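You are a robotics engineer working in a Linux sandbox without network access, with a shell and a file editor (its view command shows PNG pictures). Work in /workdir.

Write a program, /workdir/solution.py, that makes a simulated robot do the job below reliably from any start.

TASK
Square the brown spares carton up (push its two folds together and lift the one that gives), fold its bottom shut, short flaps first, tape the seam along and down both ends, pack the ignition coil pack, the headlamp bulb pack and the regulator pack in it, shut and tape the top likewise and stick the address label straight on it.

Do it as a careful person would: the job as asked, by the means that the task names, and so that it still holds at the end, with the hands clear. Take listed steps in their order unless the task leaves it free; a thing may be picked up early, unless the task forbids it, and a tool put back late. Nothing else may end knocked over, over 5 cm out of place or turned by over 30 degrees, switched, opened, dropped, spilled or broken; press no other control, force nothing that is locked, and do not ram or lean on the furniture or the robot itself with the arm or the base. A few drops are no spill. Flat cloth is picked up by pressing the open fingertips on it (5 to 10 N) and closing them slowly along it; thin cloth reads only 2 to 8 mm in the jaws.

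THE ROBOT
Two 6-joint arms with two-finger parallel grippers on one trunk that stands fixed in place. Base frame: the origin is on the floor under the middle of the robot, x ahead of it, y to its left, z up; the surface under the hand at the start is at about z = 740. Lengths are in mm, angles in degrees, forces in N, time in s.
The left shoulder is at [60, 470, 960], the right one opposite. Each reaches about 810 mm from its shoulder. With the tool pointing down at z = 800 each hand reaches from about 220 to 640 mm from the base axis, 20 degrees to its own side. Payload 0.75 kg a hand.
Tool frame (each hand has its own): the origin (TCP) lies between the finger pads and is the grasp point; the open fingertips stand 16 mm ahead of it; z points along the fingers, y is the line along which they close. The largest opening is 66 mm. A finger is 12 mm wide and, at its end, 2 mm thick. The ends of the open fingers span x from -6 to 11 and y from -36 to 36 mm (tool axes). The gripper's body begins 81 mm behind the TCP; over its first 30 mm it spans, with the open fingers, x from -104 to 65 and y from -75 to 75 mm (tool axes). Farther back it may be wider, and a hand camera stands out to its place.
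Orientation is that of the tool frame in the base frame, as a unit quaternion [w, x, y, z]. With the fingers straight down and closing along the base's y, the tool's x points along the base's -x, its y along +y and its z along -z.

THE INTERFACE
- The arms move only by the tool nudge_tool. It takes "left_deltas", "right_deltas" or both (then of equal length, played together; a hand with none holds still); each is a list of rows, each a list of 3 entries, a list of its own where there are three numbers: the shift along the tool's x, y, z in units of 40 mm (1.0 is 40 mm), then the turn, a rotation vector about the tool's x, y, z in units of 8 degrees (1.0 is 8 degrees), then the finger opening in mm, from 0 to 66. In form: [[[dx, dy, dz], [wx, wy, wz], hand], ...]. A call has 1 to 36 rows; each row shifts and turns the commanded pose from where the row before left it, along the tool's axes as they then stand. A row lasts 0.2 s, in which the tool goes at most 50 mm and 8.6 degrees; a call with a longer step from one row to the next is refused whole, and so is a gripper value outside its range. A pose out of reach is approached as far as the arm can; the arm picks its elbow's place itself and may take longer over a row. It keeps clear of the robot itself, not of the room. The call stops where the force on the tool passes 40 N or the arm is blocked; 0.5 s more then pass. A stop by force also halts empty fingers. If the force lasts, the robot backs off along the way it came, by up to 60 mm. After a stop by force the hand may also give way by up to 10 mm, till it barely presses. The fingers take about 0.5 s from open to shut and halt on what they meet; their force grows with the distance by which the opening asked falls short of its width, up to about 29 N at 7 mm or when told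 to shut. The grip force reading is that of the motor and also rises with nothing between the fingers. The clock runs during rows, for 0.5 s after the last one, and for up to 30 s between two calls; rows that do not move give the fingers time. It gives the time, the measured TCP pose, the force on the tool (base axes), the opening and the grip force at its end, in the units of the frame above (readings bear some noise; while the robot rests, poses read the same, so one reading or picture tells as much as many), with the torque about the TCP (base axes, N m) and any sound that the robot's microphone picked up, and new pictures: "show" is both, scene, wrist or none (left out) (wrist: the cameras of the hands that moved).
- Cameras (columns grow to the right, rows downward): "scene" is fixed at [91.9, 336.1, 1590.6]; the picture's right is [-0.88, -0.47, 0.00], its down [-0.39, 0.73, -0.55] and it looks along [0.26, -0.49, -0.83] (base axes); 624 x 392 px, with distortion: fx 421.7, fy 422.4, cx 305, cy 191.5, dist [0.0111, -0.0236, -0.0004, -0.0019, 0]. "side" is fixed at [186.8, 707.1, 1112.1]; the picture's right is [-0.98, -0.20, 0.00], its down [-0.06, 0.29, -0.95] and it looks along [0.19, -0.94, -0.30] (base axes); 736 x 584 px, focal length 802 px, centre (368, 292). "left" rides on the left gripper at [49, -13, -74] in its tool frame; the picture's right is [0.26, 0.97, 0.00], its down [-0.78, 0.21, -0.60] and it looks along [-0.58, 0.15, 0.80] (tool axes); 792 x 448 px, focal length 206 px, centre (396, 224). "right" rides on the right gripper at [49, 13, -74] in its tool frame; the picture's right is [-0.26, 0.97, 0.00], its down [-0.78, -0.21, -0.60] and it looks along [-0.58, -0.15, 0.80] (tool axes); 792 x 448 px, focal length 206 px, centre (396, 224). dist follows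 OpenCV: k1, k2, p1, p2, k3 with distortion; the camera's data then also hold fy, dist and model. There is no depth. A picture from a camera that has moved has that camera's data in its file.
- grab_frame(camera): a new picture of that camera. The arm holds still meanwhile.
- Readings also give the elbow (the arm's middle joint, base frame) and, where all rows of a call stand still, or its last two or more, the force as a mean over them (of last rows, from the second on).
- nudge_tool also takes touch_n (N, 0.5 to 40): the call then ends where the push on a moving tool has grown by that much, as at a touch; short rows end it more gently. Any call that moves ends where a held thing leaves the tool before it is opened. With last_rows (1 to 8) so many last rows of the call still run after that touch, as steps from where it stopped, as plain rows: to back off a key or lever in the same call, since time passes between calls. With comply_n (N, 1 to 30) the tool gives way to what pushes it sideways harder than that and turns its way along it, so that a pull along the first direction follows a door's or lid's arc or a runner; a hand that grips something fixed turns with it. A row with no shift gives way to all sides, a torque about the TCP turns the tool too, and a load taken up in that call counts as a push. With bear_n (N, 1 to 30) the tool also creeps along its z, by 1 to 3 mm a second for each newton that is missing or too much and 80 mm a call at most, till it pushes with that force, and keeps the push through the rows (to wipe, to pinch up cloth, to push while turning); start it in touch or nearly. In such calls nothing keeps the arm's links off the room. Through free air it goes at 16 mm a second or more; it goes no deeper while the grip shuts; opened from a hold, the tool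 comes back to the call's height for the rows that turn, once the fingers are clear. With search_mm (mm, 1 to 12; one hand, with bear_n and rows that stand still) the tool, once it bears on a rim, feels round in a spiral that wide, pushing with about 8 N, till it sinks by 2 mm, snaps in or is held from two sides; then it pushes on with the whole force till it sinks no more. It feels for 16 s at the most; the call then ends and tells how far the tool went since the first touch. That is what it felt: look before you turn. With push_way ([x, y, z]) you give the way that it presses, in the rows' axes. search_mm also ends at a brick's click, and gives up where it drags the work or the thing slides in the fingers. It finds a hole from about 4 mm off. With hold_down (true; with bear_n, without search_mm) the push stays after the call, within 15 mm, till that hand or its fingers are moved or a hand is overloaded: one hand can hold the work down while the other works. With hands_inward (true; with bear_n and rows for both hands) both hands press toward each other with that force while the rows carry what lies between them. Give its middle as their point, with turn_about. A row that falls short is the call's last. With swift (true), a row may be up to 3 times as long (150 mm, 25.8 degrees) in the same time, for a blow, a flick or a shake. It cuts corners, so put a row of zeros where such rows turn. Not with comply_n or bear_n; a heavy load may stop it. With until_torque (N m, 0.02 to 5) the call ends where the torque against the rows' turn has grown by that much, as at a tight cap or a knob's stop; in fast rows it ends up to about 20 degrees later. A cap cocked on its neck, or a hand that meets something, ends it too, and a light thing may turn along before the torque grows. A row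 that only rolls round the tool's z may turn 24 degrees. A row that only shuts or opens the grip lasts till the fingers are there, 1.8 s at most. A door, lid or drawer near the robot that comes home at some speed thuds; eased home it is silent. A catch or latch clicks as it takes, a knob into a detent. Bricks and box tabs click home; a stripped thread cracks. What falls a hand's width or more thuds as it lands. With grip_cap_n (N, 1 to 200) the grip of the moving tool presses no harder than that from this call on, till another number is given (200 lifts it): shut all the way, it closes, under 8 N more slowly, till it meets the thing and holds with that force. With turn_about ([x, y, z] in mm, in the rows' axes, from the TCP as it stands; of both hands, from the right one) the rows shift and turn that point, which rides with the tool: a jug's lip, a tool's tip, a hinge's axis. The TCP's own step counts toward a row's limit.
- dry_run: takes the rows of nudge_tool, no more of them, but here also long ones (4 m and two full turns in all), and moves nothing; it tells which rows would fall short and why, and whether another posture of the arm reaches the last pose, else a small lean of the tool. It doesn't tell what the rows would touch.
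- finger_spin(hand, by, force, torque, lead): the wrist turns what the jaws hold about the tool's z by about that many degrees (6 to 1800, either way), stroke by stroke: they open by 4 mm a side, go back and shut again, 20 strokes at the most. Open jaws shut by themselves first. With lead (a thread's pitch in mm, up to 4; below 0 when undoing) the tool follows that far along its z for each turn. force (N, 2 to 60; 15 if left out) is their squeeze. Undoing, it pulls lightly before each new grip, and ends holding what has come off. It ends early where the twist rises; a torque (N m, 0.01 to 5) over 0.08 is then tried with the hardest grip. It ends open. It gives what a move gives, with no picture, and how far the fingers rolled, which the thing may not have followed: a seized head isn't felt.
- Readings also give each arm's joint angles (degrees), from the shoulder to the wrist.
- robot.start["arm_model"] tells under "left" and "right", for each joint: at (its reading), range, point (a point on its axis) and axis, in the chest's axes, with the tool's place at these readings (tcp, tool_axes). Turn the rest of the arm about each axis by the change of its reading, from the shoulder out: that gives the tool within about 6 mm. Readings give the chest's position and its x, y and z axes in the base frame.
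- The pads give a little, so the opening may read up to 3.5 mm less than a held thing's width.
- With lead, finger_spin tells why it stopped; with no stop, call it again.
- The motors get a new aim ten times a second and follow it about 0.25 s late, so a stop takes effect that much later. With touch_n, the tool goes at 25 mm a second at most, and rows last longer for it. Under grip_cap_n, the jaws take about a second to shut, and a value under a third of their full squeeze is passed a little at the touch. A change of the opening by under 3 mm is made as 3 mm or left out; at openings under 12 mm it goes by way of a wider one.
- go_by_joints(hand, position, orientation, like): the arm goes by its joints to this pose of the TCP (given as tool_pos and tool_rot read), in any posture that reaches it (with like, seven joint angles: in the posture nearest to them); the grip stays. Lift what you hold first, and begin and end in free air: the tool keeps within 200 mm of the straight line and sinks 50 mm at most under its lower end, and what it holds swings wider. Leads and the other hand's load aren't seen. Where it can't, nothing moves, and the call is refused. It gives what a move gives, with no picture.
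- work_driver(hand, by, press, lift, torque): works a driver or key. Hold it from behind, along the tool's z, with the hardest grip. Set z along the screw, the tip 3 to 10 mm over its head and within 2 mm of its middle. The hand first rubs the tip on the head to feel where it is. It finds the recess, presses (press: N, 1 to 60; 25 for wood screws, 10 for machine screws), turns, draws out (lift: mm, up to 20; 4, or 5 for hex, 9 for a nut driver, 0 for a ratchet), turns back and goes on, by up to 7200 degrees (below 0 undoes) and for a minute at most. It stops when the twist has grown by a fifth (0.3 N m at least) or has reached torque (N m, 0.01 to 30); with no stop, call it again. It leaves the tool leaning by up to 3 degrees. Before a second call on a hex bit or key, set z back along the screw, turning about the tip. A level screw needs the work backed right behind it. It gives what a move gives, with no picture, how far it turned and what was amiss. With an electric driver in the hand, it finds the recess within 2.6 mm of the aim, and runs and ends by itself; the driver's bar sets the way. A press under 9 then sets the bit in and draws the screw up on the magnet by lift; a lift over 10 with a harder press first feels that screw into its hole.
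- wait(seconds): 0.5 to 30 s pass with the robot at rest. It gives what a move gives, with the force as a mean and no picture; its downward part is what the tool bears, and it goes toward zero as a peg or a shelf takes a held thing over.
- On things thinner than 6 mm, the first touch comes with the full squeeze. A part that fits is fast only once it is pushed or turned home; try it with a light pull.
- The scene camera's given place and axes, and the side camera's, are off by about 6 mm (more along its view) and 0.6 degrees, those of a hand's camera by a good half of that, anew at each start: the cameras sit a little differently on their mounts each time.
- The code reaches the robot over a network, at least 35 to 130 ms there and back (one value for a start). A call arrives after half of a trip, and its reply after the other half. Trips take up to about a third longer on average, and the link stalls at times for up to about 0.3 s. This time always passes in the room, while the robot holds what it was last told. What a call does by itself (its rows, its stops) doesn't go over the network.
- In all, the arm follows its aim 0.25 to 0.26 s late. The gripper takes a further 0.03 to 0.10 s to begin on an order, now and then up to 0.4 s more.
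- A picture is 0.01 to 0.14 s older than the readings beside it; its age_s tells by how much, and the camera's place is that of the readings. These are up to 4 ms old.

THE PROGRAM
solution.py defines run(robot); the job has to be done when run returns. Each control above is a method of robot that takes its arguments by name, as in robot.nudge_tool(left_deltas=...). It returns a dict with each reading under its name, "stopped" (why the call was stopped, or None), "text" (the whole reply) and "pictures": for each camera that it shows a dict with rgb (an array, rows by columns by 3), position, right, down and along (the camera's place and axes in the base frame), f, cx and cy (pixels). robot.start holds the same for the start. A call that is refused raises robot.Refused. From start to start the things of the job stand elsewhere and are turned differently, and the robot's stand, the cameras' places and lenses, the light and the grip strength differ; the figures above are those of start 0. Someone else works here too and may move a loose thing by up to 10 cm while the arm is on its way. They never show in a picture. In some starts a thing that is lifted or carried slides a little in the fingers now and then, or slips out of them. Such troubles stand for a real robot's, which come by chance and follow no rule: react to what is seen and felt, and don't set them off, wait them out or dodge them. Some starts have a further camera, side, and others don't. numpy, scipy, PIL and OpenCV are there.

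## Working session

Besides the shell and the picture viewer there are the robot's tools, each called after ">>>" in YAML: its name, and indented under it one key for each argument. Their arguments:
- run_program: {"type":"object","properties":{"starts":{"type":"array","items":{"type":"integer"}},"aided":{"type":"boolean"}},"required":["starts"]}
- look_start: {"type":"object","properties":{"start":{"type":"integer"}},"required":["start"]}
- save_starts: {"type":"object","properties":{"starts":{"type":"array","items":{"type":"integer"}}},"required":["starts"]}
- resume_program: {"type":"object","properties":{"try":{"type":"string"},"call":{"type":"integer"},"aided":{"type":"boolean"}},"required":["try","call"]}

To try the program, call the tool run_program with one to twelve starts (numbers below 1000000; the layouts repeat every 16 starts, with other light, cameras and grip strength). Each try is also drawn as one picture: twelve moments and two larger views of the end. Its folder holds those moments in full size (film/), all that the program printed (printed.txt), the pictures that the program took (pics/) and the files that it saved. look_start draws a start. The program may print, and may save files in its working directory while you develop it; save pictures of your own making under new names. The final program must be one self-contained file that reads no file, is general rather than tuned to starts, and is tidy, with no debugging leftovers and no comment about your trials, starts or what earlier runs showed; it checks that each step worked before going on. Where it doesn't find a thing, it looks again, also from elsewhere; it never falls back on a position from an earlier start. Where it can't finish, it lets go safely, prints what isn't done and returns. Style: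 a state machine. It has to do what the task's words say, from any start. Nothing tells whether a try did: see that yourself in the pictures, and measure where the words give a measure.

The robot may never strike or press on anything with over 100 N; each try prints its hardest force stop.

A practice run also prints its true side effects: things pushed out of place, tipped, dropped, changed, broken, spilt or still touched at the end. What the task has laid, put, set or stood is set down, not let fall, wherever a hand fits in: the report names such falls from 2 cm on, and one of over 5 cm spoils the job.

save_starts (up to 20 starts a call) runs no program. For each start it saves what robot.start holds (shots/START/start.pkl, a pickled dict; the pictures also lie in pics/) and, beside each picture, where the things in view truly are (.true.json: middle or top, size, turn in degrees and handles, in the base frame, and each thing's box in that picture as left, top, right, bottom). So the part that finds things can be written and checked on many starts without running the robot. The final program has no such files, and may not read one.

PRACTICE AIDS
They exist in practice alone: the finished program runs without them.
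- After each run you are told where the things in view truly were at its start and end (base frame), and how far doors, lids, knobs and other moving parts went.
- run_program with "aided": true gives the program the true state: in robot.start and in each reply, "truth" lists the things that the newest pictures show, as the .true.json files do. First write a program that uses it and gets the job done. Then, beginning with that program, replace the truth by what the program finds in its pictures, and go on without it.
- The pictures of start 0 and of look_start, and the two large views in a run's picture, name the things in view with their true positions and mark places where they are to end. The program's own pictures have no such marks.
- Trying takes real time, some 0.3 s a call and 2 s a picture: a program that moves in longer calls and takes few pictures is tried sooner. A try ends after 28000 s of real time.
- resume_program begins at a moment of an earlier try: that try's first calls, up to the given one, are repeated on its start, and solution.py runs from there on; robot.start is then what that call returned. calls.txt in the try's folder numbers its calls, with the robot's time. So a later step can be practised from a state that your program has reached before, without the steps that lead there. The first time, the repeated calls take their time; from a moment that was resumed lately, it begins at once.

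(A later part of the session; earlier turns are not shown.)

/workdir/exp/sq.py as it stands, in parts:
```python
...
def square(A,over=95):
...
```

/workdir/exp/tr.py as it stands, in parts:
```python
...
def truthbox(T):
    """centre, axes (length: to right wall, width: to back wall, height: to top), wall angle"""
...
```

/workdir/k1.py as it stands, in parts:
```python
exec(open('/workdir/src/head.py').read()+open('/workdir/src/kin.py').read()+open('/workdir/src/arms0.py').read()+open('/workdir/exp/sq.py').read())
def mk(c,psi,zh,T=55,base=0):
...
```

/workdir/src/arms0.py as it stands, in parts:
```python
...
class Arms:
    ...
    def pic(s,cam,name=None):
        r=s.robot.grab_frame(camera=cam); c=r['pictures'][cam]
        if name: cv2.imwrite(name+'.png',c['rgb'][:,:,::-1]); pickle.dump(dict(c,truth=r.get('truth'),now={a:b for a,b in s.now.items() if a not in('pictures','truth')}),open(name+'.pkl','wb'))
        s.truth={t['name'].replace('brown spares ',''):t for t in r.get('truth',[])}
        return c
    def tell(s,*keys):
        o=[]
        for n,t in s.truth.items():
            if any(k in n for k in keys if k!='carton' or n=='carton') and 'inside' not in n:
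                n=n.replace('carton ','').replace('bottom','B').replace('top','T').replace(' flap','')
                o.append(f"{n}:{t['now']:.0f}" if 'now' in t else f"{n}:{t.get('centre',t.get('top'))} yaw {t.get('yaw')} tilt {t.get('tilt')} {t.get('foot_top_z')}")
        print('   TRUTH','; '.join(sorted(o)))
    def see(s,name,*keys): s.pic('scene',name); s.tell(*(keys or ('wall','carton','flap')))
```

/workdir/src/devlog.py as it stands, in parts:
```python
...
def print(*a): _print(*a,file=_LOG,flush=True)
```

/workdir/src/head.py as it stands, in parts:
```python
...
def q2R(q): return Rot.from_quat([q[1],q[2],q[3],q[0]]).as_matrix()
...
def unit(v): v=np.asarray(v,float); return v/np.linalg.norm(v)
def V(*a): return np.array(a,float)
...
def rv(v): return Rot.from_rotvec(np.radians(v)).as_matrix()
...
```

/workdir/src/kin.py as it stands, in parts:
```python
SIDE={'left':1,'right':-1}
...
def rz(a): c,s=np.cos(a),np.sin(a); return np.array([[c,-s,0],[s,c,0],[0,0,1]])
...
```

View /workdir/v/m.png

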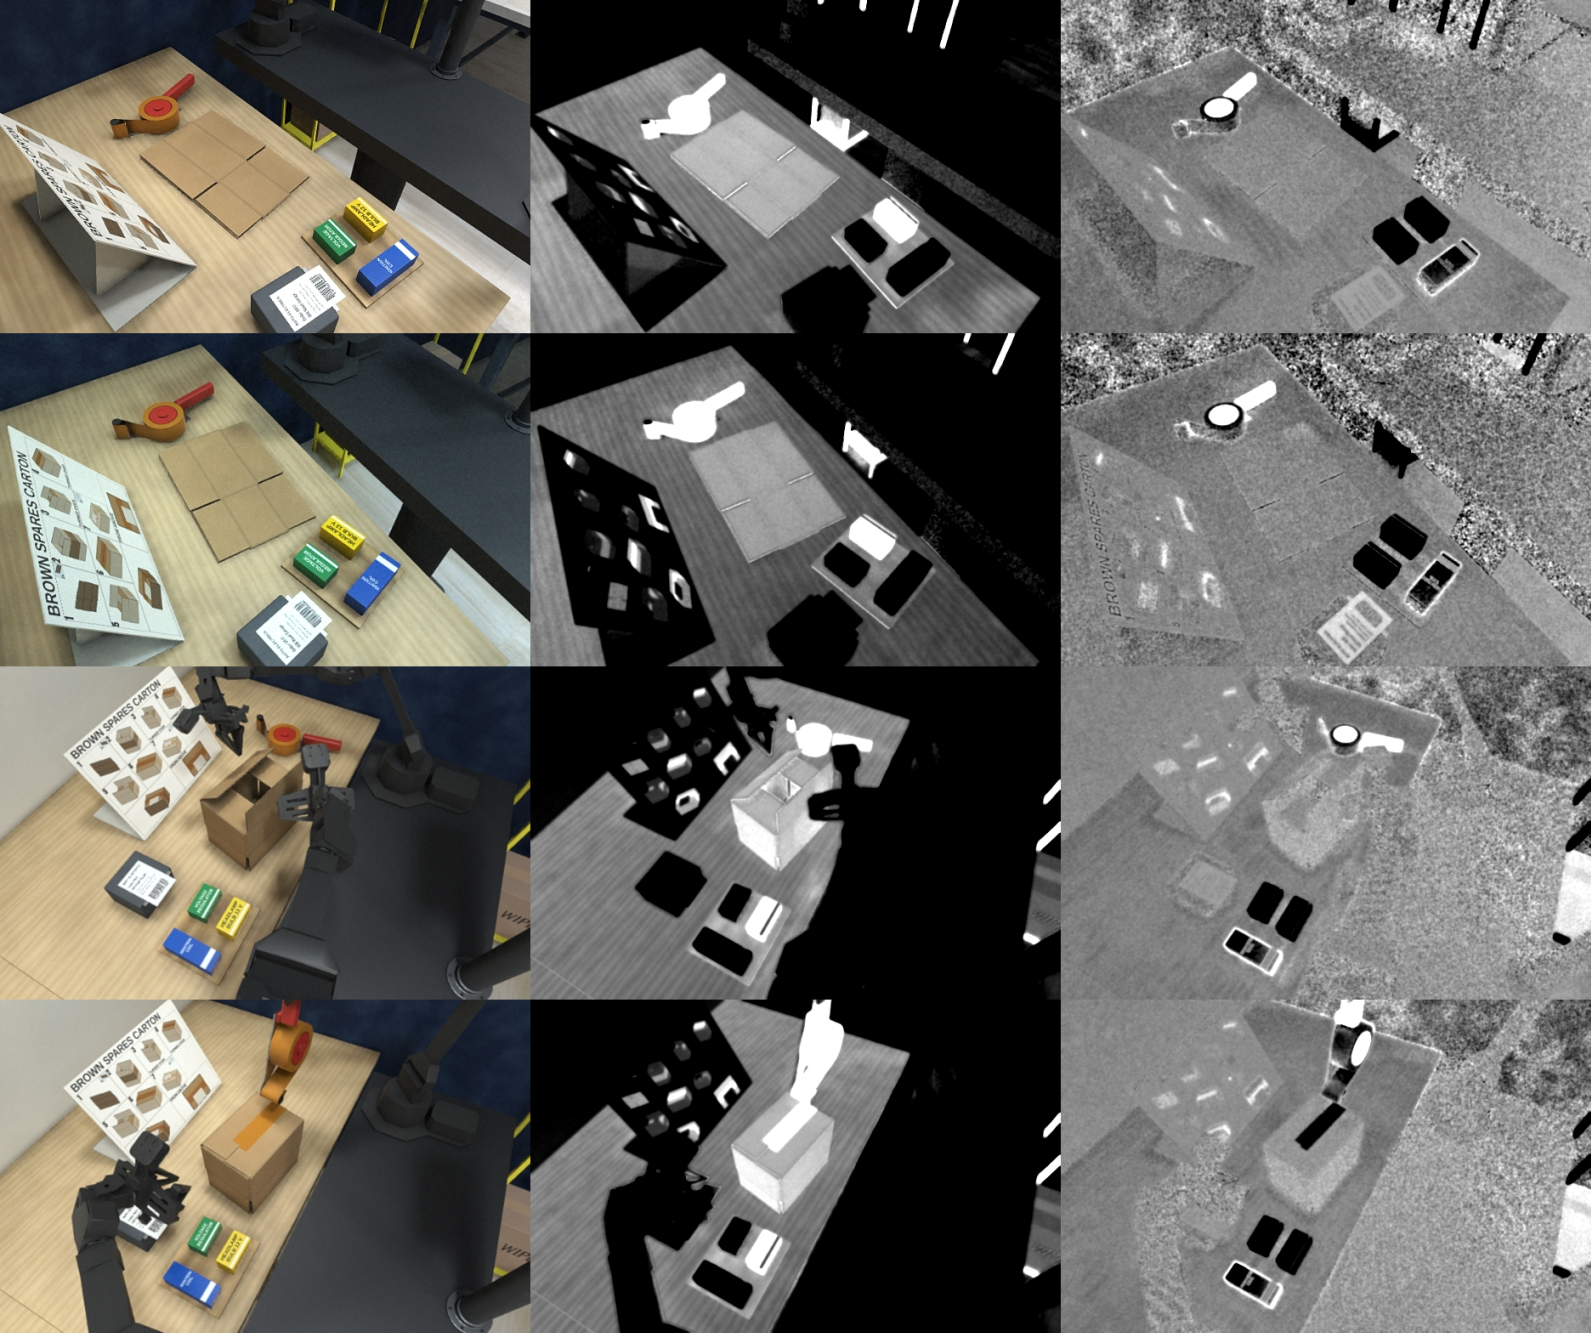

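```bash
cd /workdir
cat > src/see.py <<'E'

TABLE=740.
CARD,BLUE,YELLOW,GREEN,WHITE,GREY,RED,TAPE=range(8)
CORNERS=np.array([[a,b,c] for a in(-1,1) for b in(-1,1) for c in(-1,1)],float)
RIMS=[(i,j) for i in range(8) for j in range(i) if np.abs(CORNERS[i]-CORNERS[j]).sum()==2]
def turn(axis,deg): return rv(unit(axis)*deg)
class Shape:
    """A set of boxes: middles, axes, half sizes and materials."""
    def __init__(s,boxes):
        s.boxes=list(boxes); s.C,s.R,s.H,s.kind=(np.array([b[i] for b in s.boxes]) for i in range(4))
    def __add__(s,o): return Shape(s.boxes+o.boxes)
    def placed(s,p,R): return Shape((p+R@c,R@r,h,k) for c,r,h,k in s.boxes)
    def points(s,box,local): return s.C[box]+np.einsum('nij,nj->ni',s.R[box],local*s.H[box])
    def cast(s,eye,rays):
        """Distance, box and face normal of what each ray meets first (box -1: nothing)."""
        o=np.einsum('bi,bij->bj',eye-s.C,s.R); d=np.einsum('ni,bij->nbj',rays,s.R); d=np.where(np.abs(d)<1e-9,1e-9,d)
        a=(-o-np.sign(d)*s.H)/d; near=a.max(2); far=((-o+np.sign(d)*s.H)/d).min(2)
        near=np.where((near<far)&(near>0),near,np.inf); box=near.argmin(1); n=np.arange(len(rays)); face=a[n,box].argmax(1)
        return near[n,box],np.where(np.isfinite(near[n,box]),box,-1),-s.R[box,:,face]*np.sign(d[n,box,face])[:,None]
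def carton(wall=90,top=(0,0,0,0),bottom=(0,0,0,0)):
    """In its own axes (length, width, toward the top); flaps in the order front, back, left, right."""
    c,s=np.cos(np.radians(wall)),np.sin(np.radians(wall)); d,n=V(c,s,0),V(s,-c,0); out=[]
    for i,(mid,along,inward) in enumerate(((-75*d,X,Y),(75*d,X,-Y),(-110*X,d,n),(110*X,d,-n))):
        half,high,flap,slot=(110,50.5,75,SLOT[0]) if i<2 else (75,47,70,SLOT[1]); mid=mid-1.75*inward
        out.append((mid,np.column_stack([along,inward,Z]),V(half,1.75,high),CARD))
        for up,a in((Z,np.radians(top[i])),(-Z,np.radians(bottom[i]))):
            way=up*np.cos(a)+inward*np.sin(a)
            out.append((mid+up*high+way*flap/2,np.column_stack([along,np.cross(way,along),way]),V(half-slot,1.75,flap/2),CARD))
    return Shape(out)
SLOT=[0,2]
PACKS={BLUE:V(125,45,42),YELLOW:V(85,45,45),GREEN:V(80,50,36)}
def block(size,kind): return Shape([(Z*size[2]/2,np.eye(3),V(*size)/2,kind)])
def lookup(image,uv):
    uv=np.asarray(uv,np.float32)-.5; flat=uv.reshape(-1,2); pad=-len(flat)%500
    flat=np.vstack([flat,np.zeros((pad,2),np.float32)]).reshape(-1,500,2)
    out=cv2.remap(image,flat,None,cv2.INTER_LINEAR,borderMode=cv2.BORDER_CONSTANT,borderValue=np.nan)
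    return out.ravel()[:out.size-pad].reshape(uv.shape[:-1])
class View:
    """One picture, with the camera's place and a map for each material."""
    def __init__(s,pic,p=None,R=None):
        u,_,w=np.linalg.svd(np.column_stack([pic['right'],pic['down'],pic['along']]))
        s.p=np.array(pic['position'],float) if p is None else p; s.R=u@w if R is None else R
        s.f=V(pic['f'],pic.get('fy',pic['f'])); s.c=V(pic['cx'],pic['cy']); s.dist=np.array(pic.get('dist',np.zeros(5)),float)
        s.rgb=pic['rgb']; soft=cv2.GaussianBlur(s.rgb.astype(np.float32),(0,0),.8); r,g,b=np.log(soft+8).transpose(2,0,1)
        s.light=(r+g+b)/3; s.warm=r-b; s.green=g-(r+b)/2; s.size=V(*r.shape[::-1])
        wood=(s.light>4.3)&(s.warm>.25)&(s.warm<.9); flat=cv2.GaussianBlur(s.warm,(0,0),2.5)
        s.wood=np.percentile(flat[wood],35) if wood.sum()>500 else .5; w=s.warm-s.wood; g=s.green-np.median(s.green[wood])
        ramp=lambda x,a,b:np.clip((x-a)/(b-a),0,1).astype(np.float32)
        s.maps={CARD:ramp(w,0,.17),BLUE:ramp(-w,.6,1.3),YELLOW:ramp(w,.3,.9)*ramp(g,0,.15),GREEN:ramp(g,.1,.35)*ramp(-w,.2,.6)}
        s.dark=cv2.dilate(((s.light<4.3)&(w<-.2)&(w>-.85)&(g<.15)).astype(np.float32),np.ones((3,3)))
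    def project(s,P,p=None,R=None):
        Q=(P-(s.p if p is None else p))@(s.R if R is None else R); z=np.maximum(Q[...,2],5); x,y=Q[...,0]/z,Q[...,1]/z
        if s.dist.any():
            k1,k2,p1,p2,k3=s.dist; r=np.minimum(x*x+y*y,1.2); k=1+r*(k1+r*(k2+r*k3))
            x,y=x*k+2*p1*x*y+p2*(r+2*x*x),y*k+p1*(r+2*y*y)+2*p2*x*y
        return np.stack([x,y],-1)*s.f+s.c
    def rays(s,uv):
        K=np.array([[s.f[0],0,s.c[0]],[0,s.f[1],s.c[1]],[0,0,1]]); xy=cv2.undistortPoints(np.asarray(uv,float).reshape(-1,1,2),K,s.dist)[:,0]
        d=np.c_[xy,np.ones(len(xy))]@s.R.T; return d/np.linalg.norm(d,axis=1)[:,None]
    def onto(s,uv,z):
        d=s.rays(uv); return s.p+d*((z-s.p[2])/d[:,2])[:,None]
    def outline(s,shape,spacing=5):
        """Points on the edges that the picture should show; normals point out of the material."""
        box,local,step=[],[],[]
        for b in range(len(shape.C)):
            uv=s.project(shape.points(np.full(8,b),CORNERS))
            for i,j in RIMS:
                n=min(int(np.linalg.norm(uv[i]-uv[j])/spacing),40); t=(np.arange(n)[:,None]+.5)/max(n,1)
                box+=[b]*n; local+=list(CORNERS[i]*(1-t)+CORNERS[j]*t); step+=[(CORNERS[j]-CORNERS[i])*.002]*n
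        box,local,step=np.array(box,int),np.reshape(local,(-1,3)),np.reshape(step,(-1,3)); P=shape.points(box,local); uv=s.project(P)
        keep=((uv>4)&(uv<s.size-4)).all(1)&((P-s.p)@s.R[:,2]>30)
        if not keep.any(): return None
        box,local,step,P,uv=box[keep],local[keep],step[keep],P[keep],uv[keep]
        t=s.project(shape.points(box,local+step))-uv; n=t[:,::-1]*[1,-1]/np.linalg.norm(t,axis=1)[:,None]
        far=np.linalg.norm(P-s.p,axis=1); seen=shape.cast(s.p,(P-s.p)/far[:,None])[0]>far-1
        hit={k:shape.cast(s.p,s.rays(uv+n*k)) for k in(-2.5,-.15,.15,2.5)}
        mine={k:(h[1]>=0)&(shape.kind[h[1]]==shape.kind[box]) for k,h in hit.items()}
        rim=(mine[-.15]!=mine[.15])&(mine[-2.5]==mine[-.15])&(mine[2.5]==mine[.15])
        a,b=hit[-2.5],hit[2.5]; crease=mine[-2.5]&mine[2.5]&mine[.15]&mine[-.15]&((a[2]*b[2]).sum(1)<.75)
        n[mine[.15]&rim]*=-1; keep=seen&(rim|crease)
        return dict(box=box[keep],local=local[keep],uv=uv[keep],n=n[keep],rim=rim[keep],kind=shape.kind[box[keep]])
    def find(s,o,reach):
        """Where each of those points lies in the picture, and how clear its edge is."""
        k=np.arange(-reach-1,reach+1.1,.5); t=o['n'][:,::-1]*[1,-1]
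        uv=o['uv'][:,None,None]+o['n'][:,None,None]*k[:,None,None]+t[:,None,None]*np.arange(-2,3)[:,None]
        slope=lambda m,i:(lambda v:v[:,:-4]-v[:,4:])(lookup(m,uv[i]).mean(2)); r=np.zeros((len(t),len(k)-4))
        for kind in set(o['kind']):
            i=(o['kind']==kind)&o['rim']
            if i.any(): r[i]=slope(s.maps[kind],i)
        i=~o['rim']
        if i.any(): r[i]=np.minimum(np.abs(slope(s.light,i))*2.5,2)*.6
        k=k[2:-2]; r=np.nan_to_num(r); j=np.clip((r*np.exp(-.5*(k/reach)**2)).argmax(1),1,len(k)-2); n=np.arange(len(t))
        j=np.clip(j+np.stack([r[n,j-1],r[n,j],r[n,j+1]]).argmax(0)-1,1,len(k)-2)
        a,b,c=r[n,j-1],r[n,j],r[n,j+1]; at=k[j]+np.clip(.25*(a-c)/np.minimum(a-2*b+c,-1e-6),-.5,.5)
        uv=o['uv']+o['n']*at[:,None]; clear=np.clip((b-.15)/.3,0,1)*((b>=a)&(b>=c))
        hidden=np.nan_to_num(lookup(s.dark,uv-o['n']*3)+lookup(s.dark,uv+o['n']*3),nan=1)>.3
        return uv,clear*~hidden
def solve(misfit,x,spread,mean=None,soft=.7):
    """Robust Gauss-Newton; misfit gives weights and pixel distances, spread is the prior's width."""
    x=np.array(x,float); mean=x.copy() if mean is None else mean; w,r0=misfit(x); P=np.diag(1/np.square(spread))
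    J=np.column_stack([(misfit(x+d)[1]-r0)/d.sum() for d in np.diag(spread)*1e-3]); d=np.zeros(len(x))
    for k in(4,2,1.4,1,1,1):
        u=w/(1+((r0+J@d)/(soft*k))**2); H=J.T@(J*u[:,None])+P; d=-np.linalg.solve(H,J.T@(u*r0)+P@(x-mean))
    return x+d,H,r0+J@d
E
cat > pdev.py <<'E'
exec(open('/workdir/src/head.py').read()+open('/workdir/src/kin.py').read()+open('/workdir/src/see.py').read()+open('/workdir/exp/tr.py').read())
import json,glob
NAME={'ignition coil pack':BLUE,'headlamp bulb pack':YELLOW,'regulator pack':GREEN}
def load(f): return pickle.load(open(f,'rb'))
def truth(*ds): return {t['name'].replace('brown spares ',''):t for d in ds for t in d['truth']}
def tcarton(T):
    c,B,th=truthbox(T); a=lambda e:[T.get(f'carton {k} {e} flap',{}).get('now',0) for k in('front','back','left','right')]
    return carton(th,a('top'),a('bottom')).placed(c,B)
def tpacks(T):
    o=None
    for n,k in NAME.items():
        if n in T:
            t=T[n]; b=block(PACKS[k],k).placed(V(*t['centre'][:2],t['foot_top_z'][0]),rz(np.radians(t['yaw']+(90 if t['size'][0]<t['size'][1] else 0)))); o=b if o is None else o+b
    return o
def draw(v,o,found=None,k=2,box=None):
    im=cv2.resize(v.rgb[:,:,::-1].copy(),None,fx=k,fy=k,interpolation=cv2.INTER_CUBIC)
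    for i,u in enumerate(o['uv']):
        cv2.circle(im,tuple(int(x) for x in u*k),1,(255,0,255) if o['rim'][i] else (255,255,0),-1)
        if found is not None and found[1][i]>.3: cv2.circle(im,tuple(int(x) for x in found[0][i]*k),1,(0,255,0),-1)
    if box: a=(o['uv'].min(0)-15).clip(0)*k; im=im[int(a[1]):int(a[1])+box[1],int(a[0]):int(a[0])+box[0]]
    return im
def show(ims,nc=2,s=1):
    h=max(i.shape[0] for i in ims); w=max(i.shape[1] for i in ims); M=np.zeros(((len(ims)+nc-1)//nc*h,nc*w,3),np.uint8)
    for k,i in enumerate(ims): M[k//nc*h:k//nc*h+i.shape[0],k%nc*w:k%nc*w+i.shape[1]]=i
    cv2.imwrite('/workdir/v/m.png',M if s==1 else cv2.resize(M,None,fx=s,fy=s,interpolation=cv2.INTER_AREA))
def campose(v,S,ang=7,spread=(10,10,10,4,4,4)):
    o=v.outline(S,8); P=S.points(o['box'],o['local']); i=o['rim']; best=(-9,None)
    g=np.arange(-ang,ang+.1,1.); G=np.stack(np.meshgrid(g,g,g),-1).reshape(-1,3); Rs=Rot.from_rotvec(G,degrees=True).as_matrix()
    uv=np.array([v.project(P[i],R=v.R@r) for r in Rs]); sc=0
    for k in set(o['kind']):
        j=o['kind'][i]==k
        if j.any():
            m=cv2.GaussianBlur(v.maps[k],(0,0),2); sc=sc+np.nan_to_num(lookup(m,uv[:,j]-o['n'][i][j]*4)-lookup(m,uv[:,j]+o['n'][i][j]*4)).sum(1)
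    p0,R0=v.p,v.R; x=np.r_[0,0,0,G[sc.argmax()]]
    for reach in(10,7,5,3,3):
        v.p,v.R=p0+x[:3],R0@rv(x[3:]); o=v.outline(S); uv,w=v.find(o,reach); P=S.points(o['box'],o['local'])
        x,H,r=solve(lambda x:(w,((v.project(P,p0+x[:3],R0@rv(x[3:]))-uv)*o['n']).sum(1)),x,V(*spread),np.zeros(6),max(.7,reach/4))
    v.p,v.R=p0+x[:3],R0@rv(x[3:]); return x,H,(w*(np.abs(r)<1.5)).sum(),len(w),o,(uv,w)
E
cat > t1.py <<'E'
from pdev import *
ims=[]
for s,n in((5,'s1'),(10,'s1'),(5,'left2'),(0,'right3'),(10,'left5'),(10,'right6')):
    T=truth(load(f'runs/060_start{s}/s1.pkl')); S=tcarton(T)+tpacks(T); v=View(load(f'runs/060_start{s}/{n}.pkl'))
    t=time.time(); x,H,good,N,o,f=campose(v,S,*((2,(6,6,6,.6,.6,.6)) if n[0]=='s' else ())); print(s,n,x,round(good),N,round(time.time()-t,2),np.sqrt(np.diag(np.linalg.inv(H))).round(2).tolist())
    ims.append(draw(v,o,f,2,(800,520)))
show(ims)
E
python3 t1.py
```

```text
5 s1 [-11.7   3.    6.9  -0.1   0.    0.5] 133 235 0.13 [3.48, 3.03, 3.46, 0.23, 0.2, 0.15]
10 s1 [ 2.1 -3.3  5.1 -0.4  0.1 -0.2] 135 246 0.12 [3.52, 2.56, 2.81, 0.2, 0.21, 0.17]
5 left2 [ -0.9 -12.1 -12.2  -0.9   3.    0.5] 145 417 0.23 [0.6, 0.45, 0.59, 0.21, 0.11, 0.11]
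0 right3 [-10.  -27.3   0.3   1.1   1.   -6. ] 65 186 0.19 [3.17, 1.8, 1.05, 0.18, 0.37, 0.39]
10 left5 [ -4.4 -10.8   2.2  -1.5   0.4  -2.5] 59 121 0.19 [3.05, 5.93, 3.19, 0.47, 0.4, 0.5]
10 right6 [-6.7  0.  -5.8  0.7  1.5 -7.3] 85 244 0.18 [2.54, 1.1, 1.67, 0.33, 0.42, 0.2]
```

View /workdir/v/m.png

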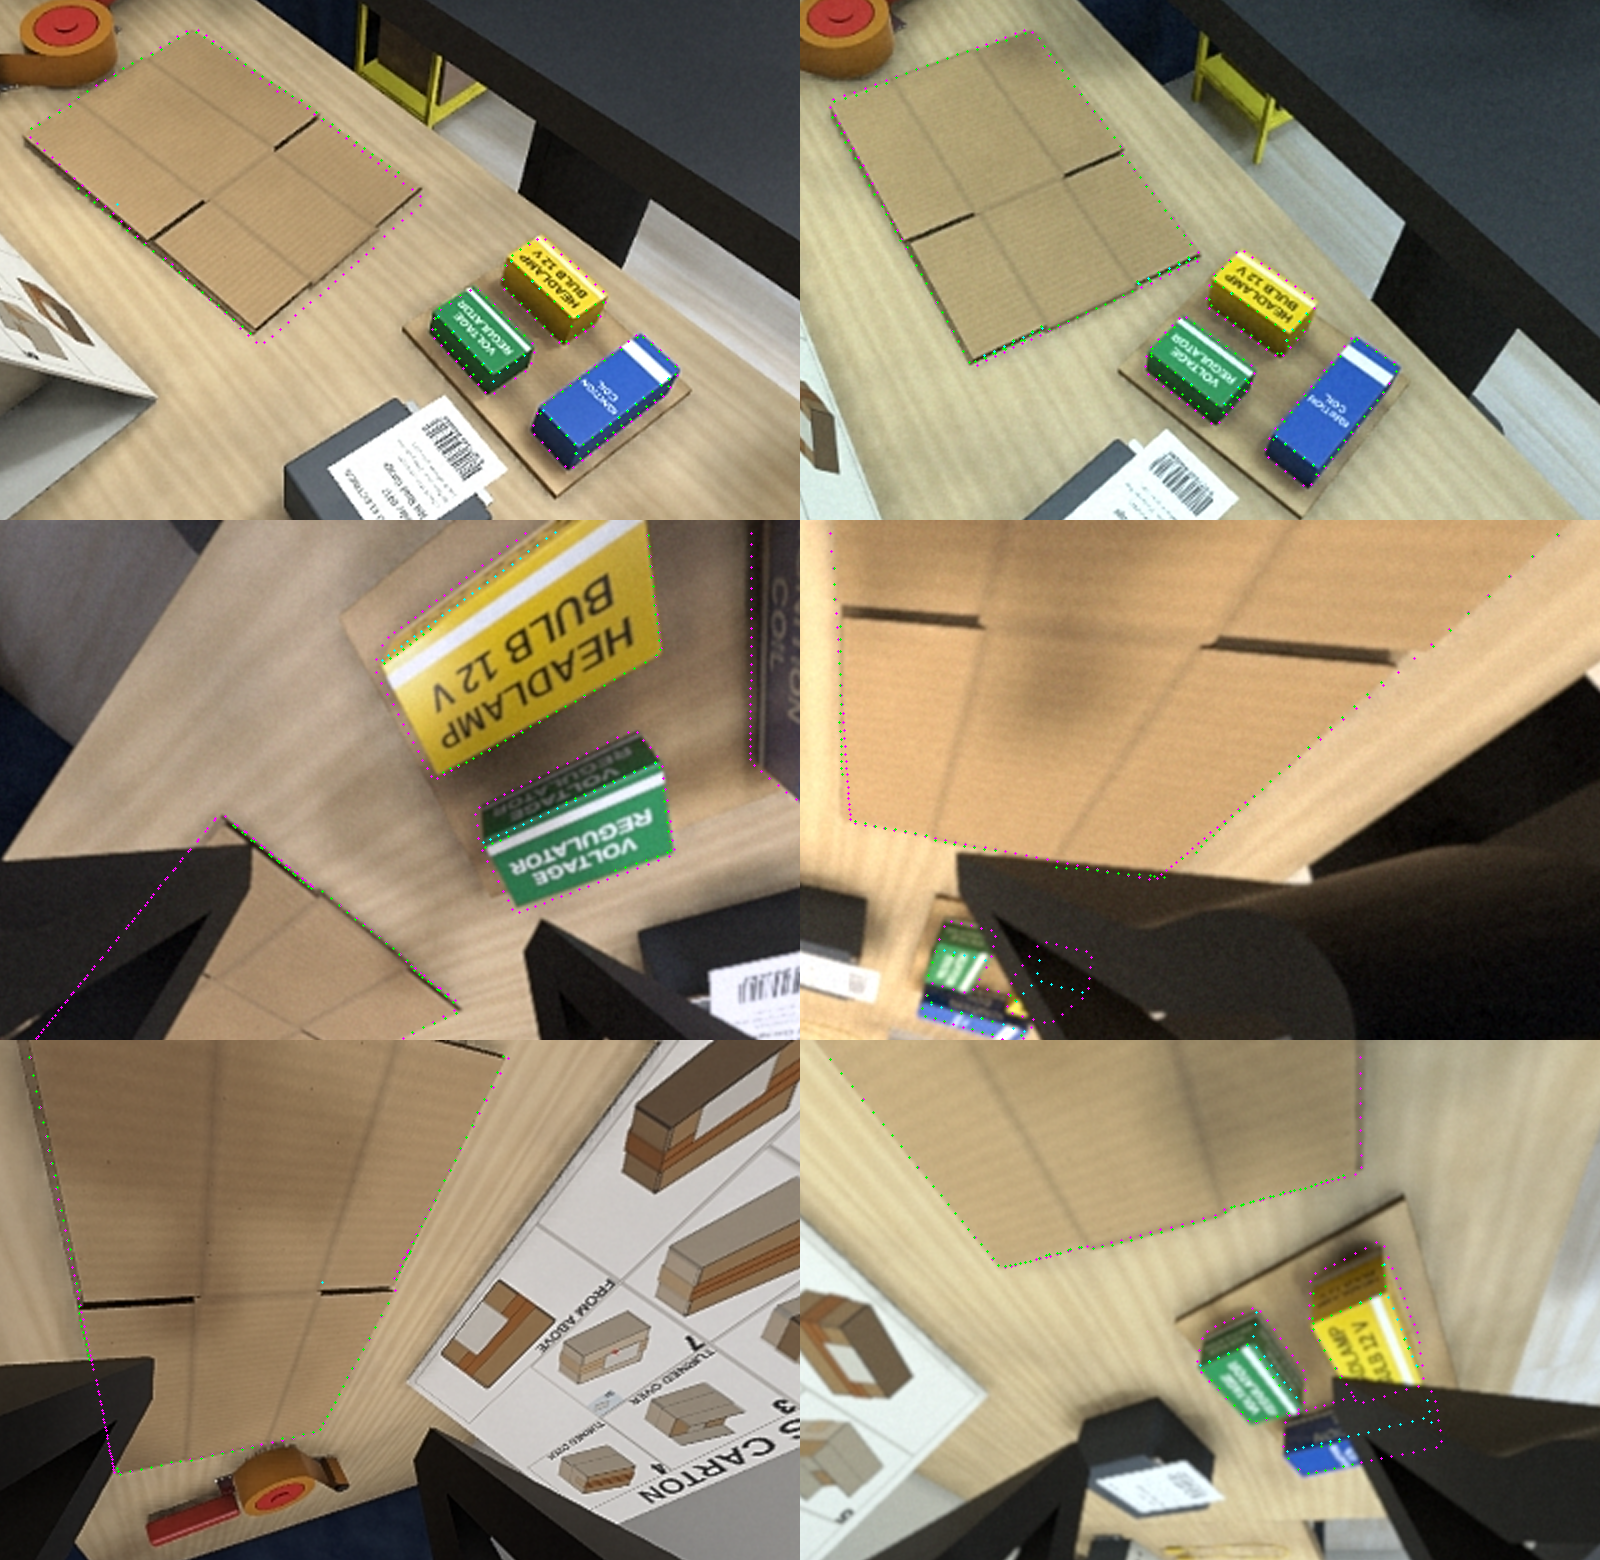

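```bash
cd /workdir && cat > t2.py <<'E'
from pdev import *
for s in (0,5,10):
  for n in ('s0','s1'):
    T=truth(load(f'runs/060_start{s}/{n}.pkl')); c,B,th=truthbox(T); S=tcarton(T)
    print(s,n,c,B.round(3).tolist(),th,T['carton']['centre'],T['carton']['yaw'],S.C[0],S.C[3],T['carton back wall']['centre'],[ (t['centre'],t['yaw']) for k,t in T.items() if k in NAME][:2])
E
python3 t2.py; python3 - <<'E'
import cv2,numpy as np
a=cv2.imread('/workdir/runs/060_start5/left3.png');b=cv2.imread('/workdir/runs/060_start5/right5.png');c=cv2.imread('/workdir/runs/060_start0/left4.png');d=cv2.imread('/workdir/runs/060_start10/left3.png')
cv2.imwrite('/workdir/v/m.png',np.vstack([np.hstack([a,b]),np.hstack([c,d])]))
E
```

```text
0 s0 [ 387.  -225.   746.5] [[0.0, 0.0, 1.0], [-1.0, 0.002, -0.0], [0.002, 1.0, -0.0]] 2.0 [387.0, -150.0, 742.0] -90.0 [ 387.  -150.1  742. ] [ 387. -300.  751.] [387.0, -300.0, 751.0] [([332.0, 198.0, 770.0], -90.0), ([287.0, 90.0, 771.0], -90.0)]
0 s1 [ 386.9 -225.   746.5] [[0.001, 0.0, 1.0], [-0.993, -0.118, 0.001], [0.118, -0.993, -0.0]] 2.0 [387.0, -150.0, 742.0] -90.0 [ 386.8 -150.1  742. ] [ 387.  -299.9  751. ] [387.0, -300.0, 751.0] [([332.0, 198.0, 770.0], -90.0), ([287.0, 90.0, 771.0], -90.0)]
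5 s0 [ 463.9 -195.9  746.5] [[0.09, -0.0, 0.996], [-0.996, 0.002, 0.09], [0.002, 1.0, 0.0]] 2.0 [457.0, -121.0, 742.0] -85.0 [ 457.1 -121.2  742. ] [ 470.6 -270.5  751. ] [471.0, -271.0, 751.0] [([398.0, 261.0, 770.0], -96.0), ([342.0, 158.0, 771.0], -96.0)]
5 s1 [ 463.9 -195.9  746.5] [[0.09, 0.011, 0.996], [-0.989, -0.117, 0.09], [0.118, -0.993, -0.0]] 2.0 [457.0, -121.0, 742.0] -85.0 [ 457.1 -121.3  742. ] [ 470.6 -270.6  751. ] [471.0, -271.0, 751.0] [([398.0, 261.0, 770.0], -96.0), ([342.0, 158.0, 771.0], -96.0)]
10 s0 [ 467.5 -282.8  746.5] [[-0.065, 0.0, 0.998], [-0.998, 0.002, -0.065], [0.002, 1.0, -0.0]] 2.0 [472.0, -208.0, 742.0] -94.0 [ 472.4 -208.   742. ] [ 462.7 -357.6  751. ] [463.0, -358.0, 751.0] [([372.0, 110.0, 770.0], -75.0), ([356.0, -6.0, 771.0], -75.0)]
10 s1 [ 467.5 -282.9  746.5] [[-0.065, 0.0, 0.998], [-0.998, 0.002, -0.065], [0.002, 1.0, -0.0]] 2.0 [472.0, -208.0, 742.0] -94.0 [ 472.4 -208.1  742. ] [ 462.6 -357.7  751. ] [463.0, -358.0, 751.0] [([372.0, 110.0, 770.0], -75.0), ([356.0, -6.0, 771.0], -75.0)]
```

```bash
cd /workdir && python3 - <<'E'
s=open('pdev.py').read()
s=s.replace("""    return carton(th,a('top')""","""    if th<5:
        u=rz(np.radians(T['carton']['yaw']))@X
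        if 'carton back wall' in T: u=unit((V(*T['carton back wall']['centre'])-T['carton']['centre'])*[1,1,0]+u*100)
        c=V(*T['carton']['centre'][:2],746.1)+u*75; B=np.column_stack([u,Z,np.cross(u,Z)])
    return carton(th,a('top')""")
open('pdev.py','w').write(s)
s=open('src/see.py').read()
s=s.replace("r[i]=slope(s.maps[kind],i)","r[i]=np.maximum(slope(s.maps[kind],i),0)+np.clip(-slope(s.light,i),0,1)*.8")
open('src/see.py','w').write(s)
E
cat > t3.py <<'E'
from pdev import *
out={}
for s in(0,5,10):
    T=truth(load(f'runs/060_start{s}/s1.pkl')); S=tcarton(T)+tpacks(T)
    v=View(load(f'runs/060_start{s}/s1.pkl')); x,H,good,N,o,f=campose(v,S,2,(6,6,6,.6,.6,.6)); print(s,'scene',x.round(2).tolist(),round(good),N)
    for h in SIDE:
        for i in range(15):
            d=load(f'runs/060_start{s}/{h}{i}.pkl'); v=View(d)
            try: x,H,good,N,o,f=campose(v,S,8)
            except Exception as e: print(s,h,i,'x'); continue
            out[s,h,i]=(x,H,good,N,o,f,S.points(o['box'],o['local']))
            if s==5: print(s,h,i,x,round(good),N,np.sqrt(np.diag(np.linalg.inv(H))),np.delete(d['now'][h+'_joint angles'],2).round())
pickle.dump(out,open('cal.pkl','wb'))
E
python3 t3.py
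```

```text
0 scene [0.3, -3.98, 11.8, 0.61, 0.22, 0.11] 144 208
5 scene [-15.4, -8.89, 0.8, -0.6, 0.54, 0.45] 188 236
5 left 0 [-1.3 -6.2 -2.4 -2.   0.4 -1.5] 208 414 [0.4 0.3 0.3 0.1 0.1 0.1] [ 44.  10. 113. -11.  37.  36.]
5 left 1 [-1.8 -4.5 -6.2 -0.4  2.3 -0.8] 57 94 [3.  2.  1.  0.2 0.2 0.5] [ 39.  40.  61.  45.  62. -83.]
5 left 2 [-1.7 -7.5 -4.3 -1.6  1.6 -0.8] 191 420 [0.5 0.4 0.5 0.1 0.1 0.1] [ 49.  15. 100.   4.  54.  -6.]
5 left 3 [ -4.7 -12.1  -5.2   0.1   2.4  -0.4] 49 89 [2.4 5.4 5.2 0.6 0.6 0.4] [ 61.  29.  71.  13.  52. -93.]
5 left 4 [ -7.4 -11.3  -0.8   2.    2.   -0.2] 184 373 [0.8 0.7 0.5 0.2 0.1 0.1] [  38.   34.   63.   10.   73. -110.]
5 left 5 [-2.   2.2 -8.7 -3.   1.7 -1.6] 55 102 [2.3 1.2 2.4 0.3 0.4 0.4] [ 66.  45.  49. -19.  53. -27.]
5 left 6 [ 14.6 -15.4 -13.4   7.3  -0.2  -3.5] 20 118 [8.2 7.5 9.1 0.9 1.  0.6] [  52.   14.  105.   44.   41. -124.]
5 left 7 [-2.2 -9.7 -5.3 -1.5  2.  -0.9] 54 93 [3.2 4.6 1.9 0.4 0.3 0.5] [ 56.  36.  58.   4.  55. -43.]
5 left 8 [  0.7 -12.6   7.2  -0.    1.6  -2. ] 162 271 [0.9 0.8 0.9 0.2 0.2 0.2] [ 55.   4. 105.  -5.  56. -25.]
5 left 9 [-12.5 -10.5  -4.1  -1.4  -0.1  -2.1] 63 100 [4.5 3.9 1.8 0.4 0.4 0.4] [ 76.  36.  65. -47.  46.  69.]
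5 left 10 [ 0.3  7.9 -4.7  0.4 -2.  -3.6] 56 124 [3.7 1.2 1.5 0.4 0.2 0.3] [ 72.  42.  59. -33.  38.  76.]
5 left 11 [ 0.1 -8.9 -0.9 -0.9  1.  -2.4] 166 403 [1.  0.6 0.6 0.2 0.1 0.1] [59. 17. 85. -7. 68. 38.]
5 left 12 [-7.  -5.7 -4.8  1.2  2.1 -0.5] 75 128 [2.8 0.9 1.9 0.4 0.3 0.3] [  39.   43.   53.   39.   67. -131.]
5 left 13 [ 3.6 -5.8  1.2 -0.1  3.1 -1.2] 141 179 [0.9 0.5 1.  0.1 0.1 0.2] [ 24.  16. 102.  54.  50. -50.]
5 left 14 [ 3.3 -4.4 19.5 -1.1  2.4 -0.7] 145 171 [3.1 1.4 2.5 0.5 0.2 0.2] [ 10. -30. 117.  -3.  73.  11.]
5 right 0 [18.3  5.8 -3.5  2.9  2.1  0.2] 88 225 [3.1 1.2 2.2 0.5 0.2 0.3] [  4.  -4. 115.  16.  49. -63.]
5 right 1 [13.2  1.1 -4.6  1.8  0.4 -2.4] 79 163 [3.6 0.8 1.2 0.4 0.3 0.2] [ 18.  -2. 121.  -3.  42.  -5.]
5 right 2 [ -6.5   8.2 -13.8   0.    1.6  -0.7] 139 215 [1.  0.5 1.8 0.2 0.2 0.2] [  25.    1.  126.   48.   57. -119.]
5 right 3 [  4.4   7.2 -10.3   0.8   1.6  -0.7] 127 178 [2.2 1.  0.8 0.2 0.2 0.3] [ 26.   6. 106.  25.  42. -88.]
5 right 4 [ 6.1 -0.9 -4.1  0.9 -0.1 -2.7] 74 116 [3.8 2.4 2.7 0.6 0.8 0.3] [ 16.  10. 108.   2.  43.  30.]
5 right 5 [ 6.8  7.9 -6.4  1.   2.2 -0.1] 110 196 [1.5 0.6 1.6 0.3 0.1 0.2] [  -5.    2.  125.   52.   52. -111.]
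5 right 6 [11.7  5.8 -6.7  1.8  1.7 -0.8] 124 192 [2.3 0.9 1.1 0.2 0.3 0.2] [ 39.   7. 105.  14.  42. -47.]
5 right 7 [ 10.3   1.6 -11.8   1.3   1.6  -2.1] 93 223 [0.8 1.6 3.2 0.4 0.3 0.2] [ 16. -21. 143.  20.  41. -39.]
5 right 8 [ 0.6  7.5 -9.5  1.5 -0.2 -1.3] 137 200 [2.1 1.  0.8 0.3 0.2 0.2] [ 22.  30.  72.  37.  80. -37.]
5 right 9 [ 2.1  8.7 -9.6  0.9  2.3 -0.5] 130 198 [1.4 1.3 0.6 0.1 0.2 0.2] [  24.   13.  109.   16.   49. -112.]
5 right 10 [-2.2  5.3 -4.   0.3  2.6  0.1] 174 226 [1.4 0.4 0.9 0.2 0.2 0.2] [  29.   18.  100.   37.   63. -150.]
5 right 11 [  1.7   2.3 -10.1   1.5   0.9  -0.7] 147 225 [1.6 0.4 0.3 0.1 0.2 0.2] [ 18.  24.  86.  12.  74. -75.]
5 right 12 [ 6.1  3.6 -6.   2.4  0.7 -1.1] 135 241 [0.7 1.  1.5 0.2 0.1 0.1] [ 18.   2. 122.  28.  64. -51.]
5 right 13 [14.5  6.  -5.6  1.1 -1.2 -3. ] 106 173 [0.9 0.9 0.5 0.2 0.1 0.1] [ 35.   5. 111.  11.  40.  37.]
5 right 14 [ 11.7  -5.8 -11.9   0.5   0.   -1.9] 95 109 [1.9 1.9 3.2 0.3 0.3 0.2] [ 11. -30. 116.  -4.  73.  11.]
10 scene [-0.58, -7.32, 5.79, -0.58, 0.15, 0.26] 185 246
```

```bash
cd /workdir && cat > t4.py <<'E'
from pdev import *
ims=[]
for s,n in((0,'left14'),(5,'left14'),(0,'right14'),(5,'right14')):
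    d=load(f'runs/060_start{s}/{n}.pkl'); v=View(d); h=n[:-2]; p,R=np.array(d['now'][h+'_tool_pos']),q2R(d['now'][h+'_tool_rot'])
    x0,y0=(270,140) if h=='left' else (290,140); k=3.4
    im=cv2.resize(d['rgb'][y0:y0+130,x0:x0+230,::-1].copy(),None,fx=k,fy=k,interpolation=cv2.INTER_CUBIC); im=(255*(im/255.)**.7).astype(np.uint8)
    for P in [(x,y,16) for x in(-6,6) for y in(-36,-33,33,36)]:
        u=(v.project(p+R@V(*P))-[x0,y0])*k; cv2.circle(im,(int(u[0]),int(u[1])),2,(0,255,0),-1)
    ims.append(im); print(R.T@(v.p-p),(R.T@v.R).round(3).tolist())
show(ims)
E
python3 t4.py
```

```text
[ 48.6 -12.7 -72.8] [[0.254, -0.775, -0.579], [0.967, 0.202, 0.154], [-0.002, -0.599, 0.8]]
[ 48.6 -13.  -73.3] [[0.259, -0.775, -0.577], [0.966, 0.206, 0.156], [-0.002, -0.597, 0.802]]
[ 49.1  12.7 -76.2] [[-0.258, -0.774, -0.578], [0.966, -0.207, -0.154], [-0.001, -0.598, 0.801]]
[ 49.8  11.9 -76.2] [[-0.255, -0.777, -0.576], [0.967, -0.204, -0.152], [0.0, -0.595, 0.803]]
```

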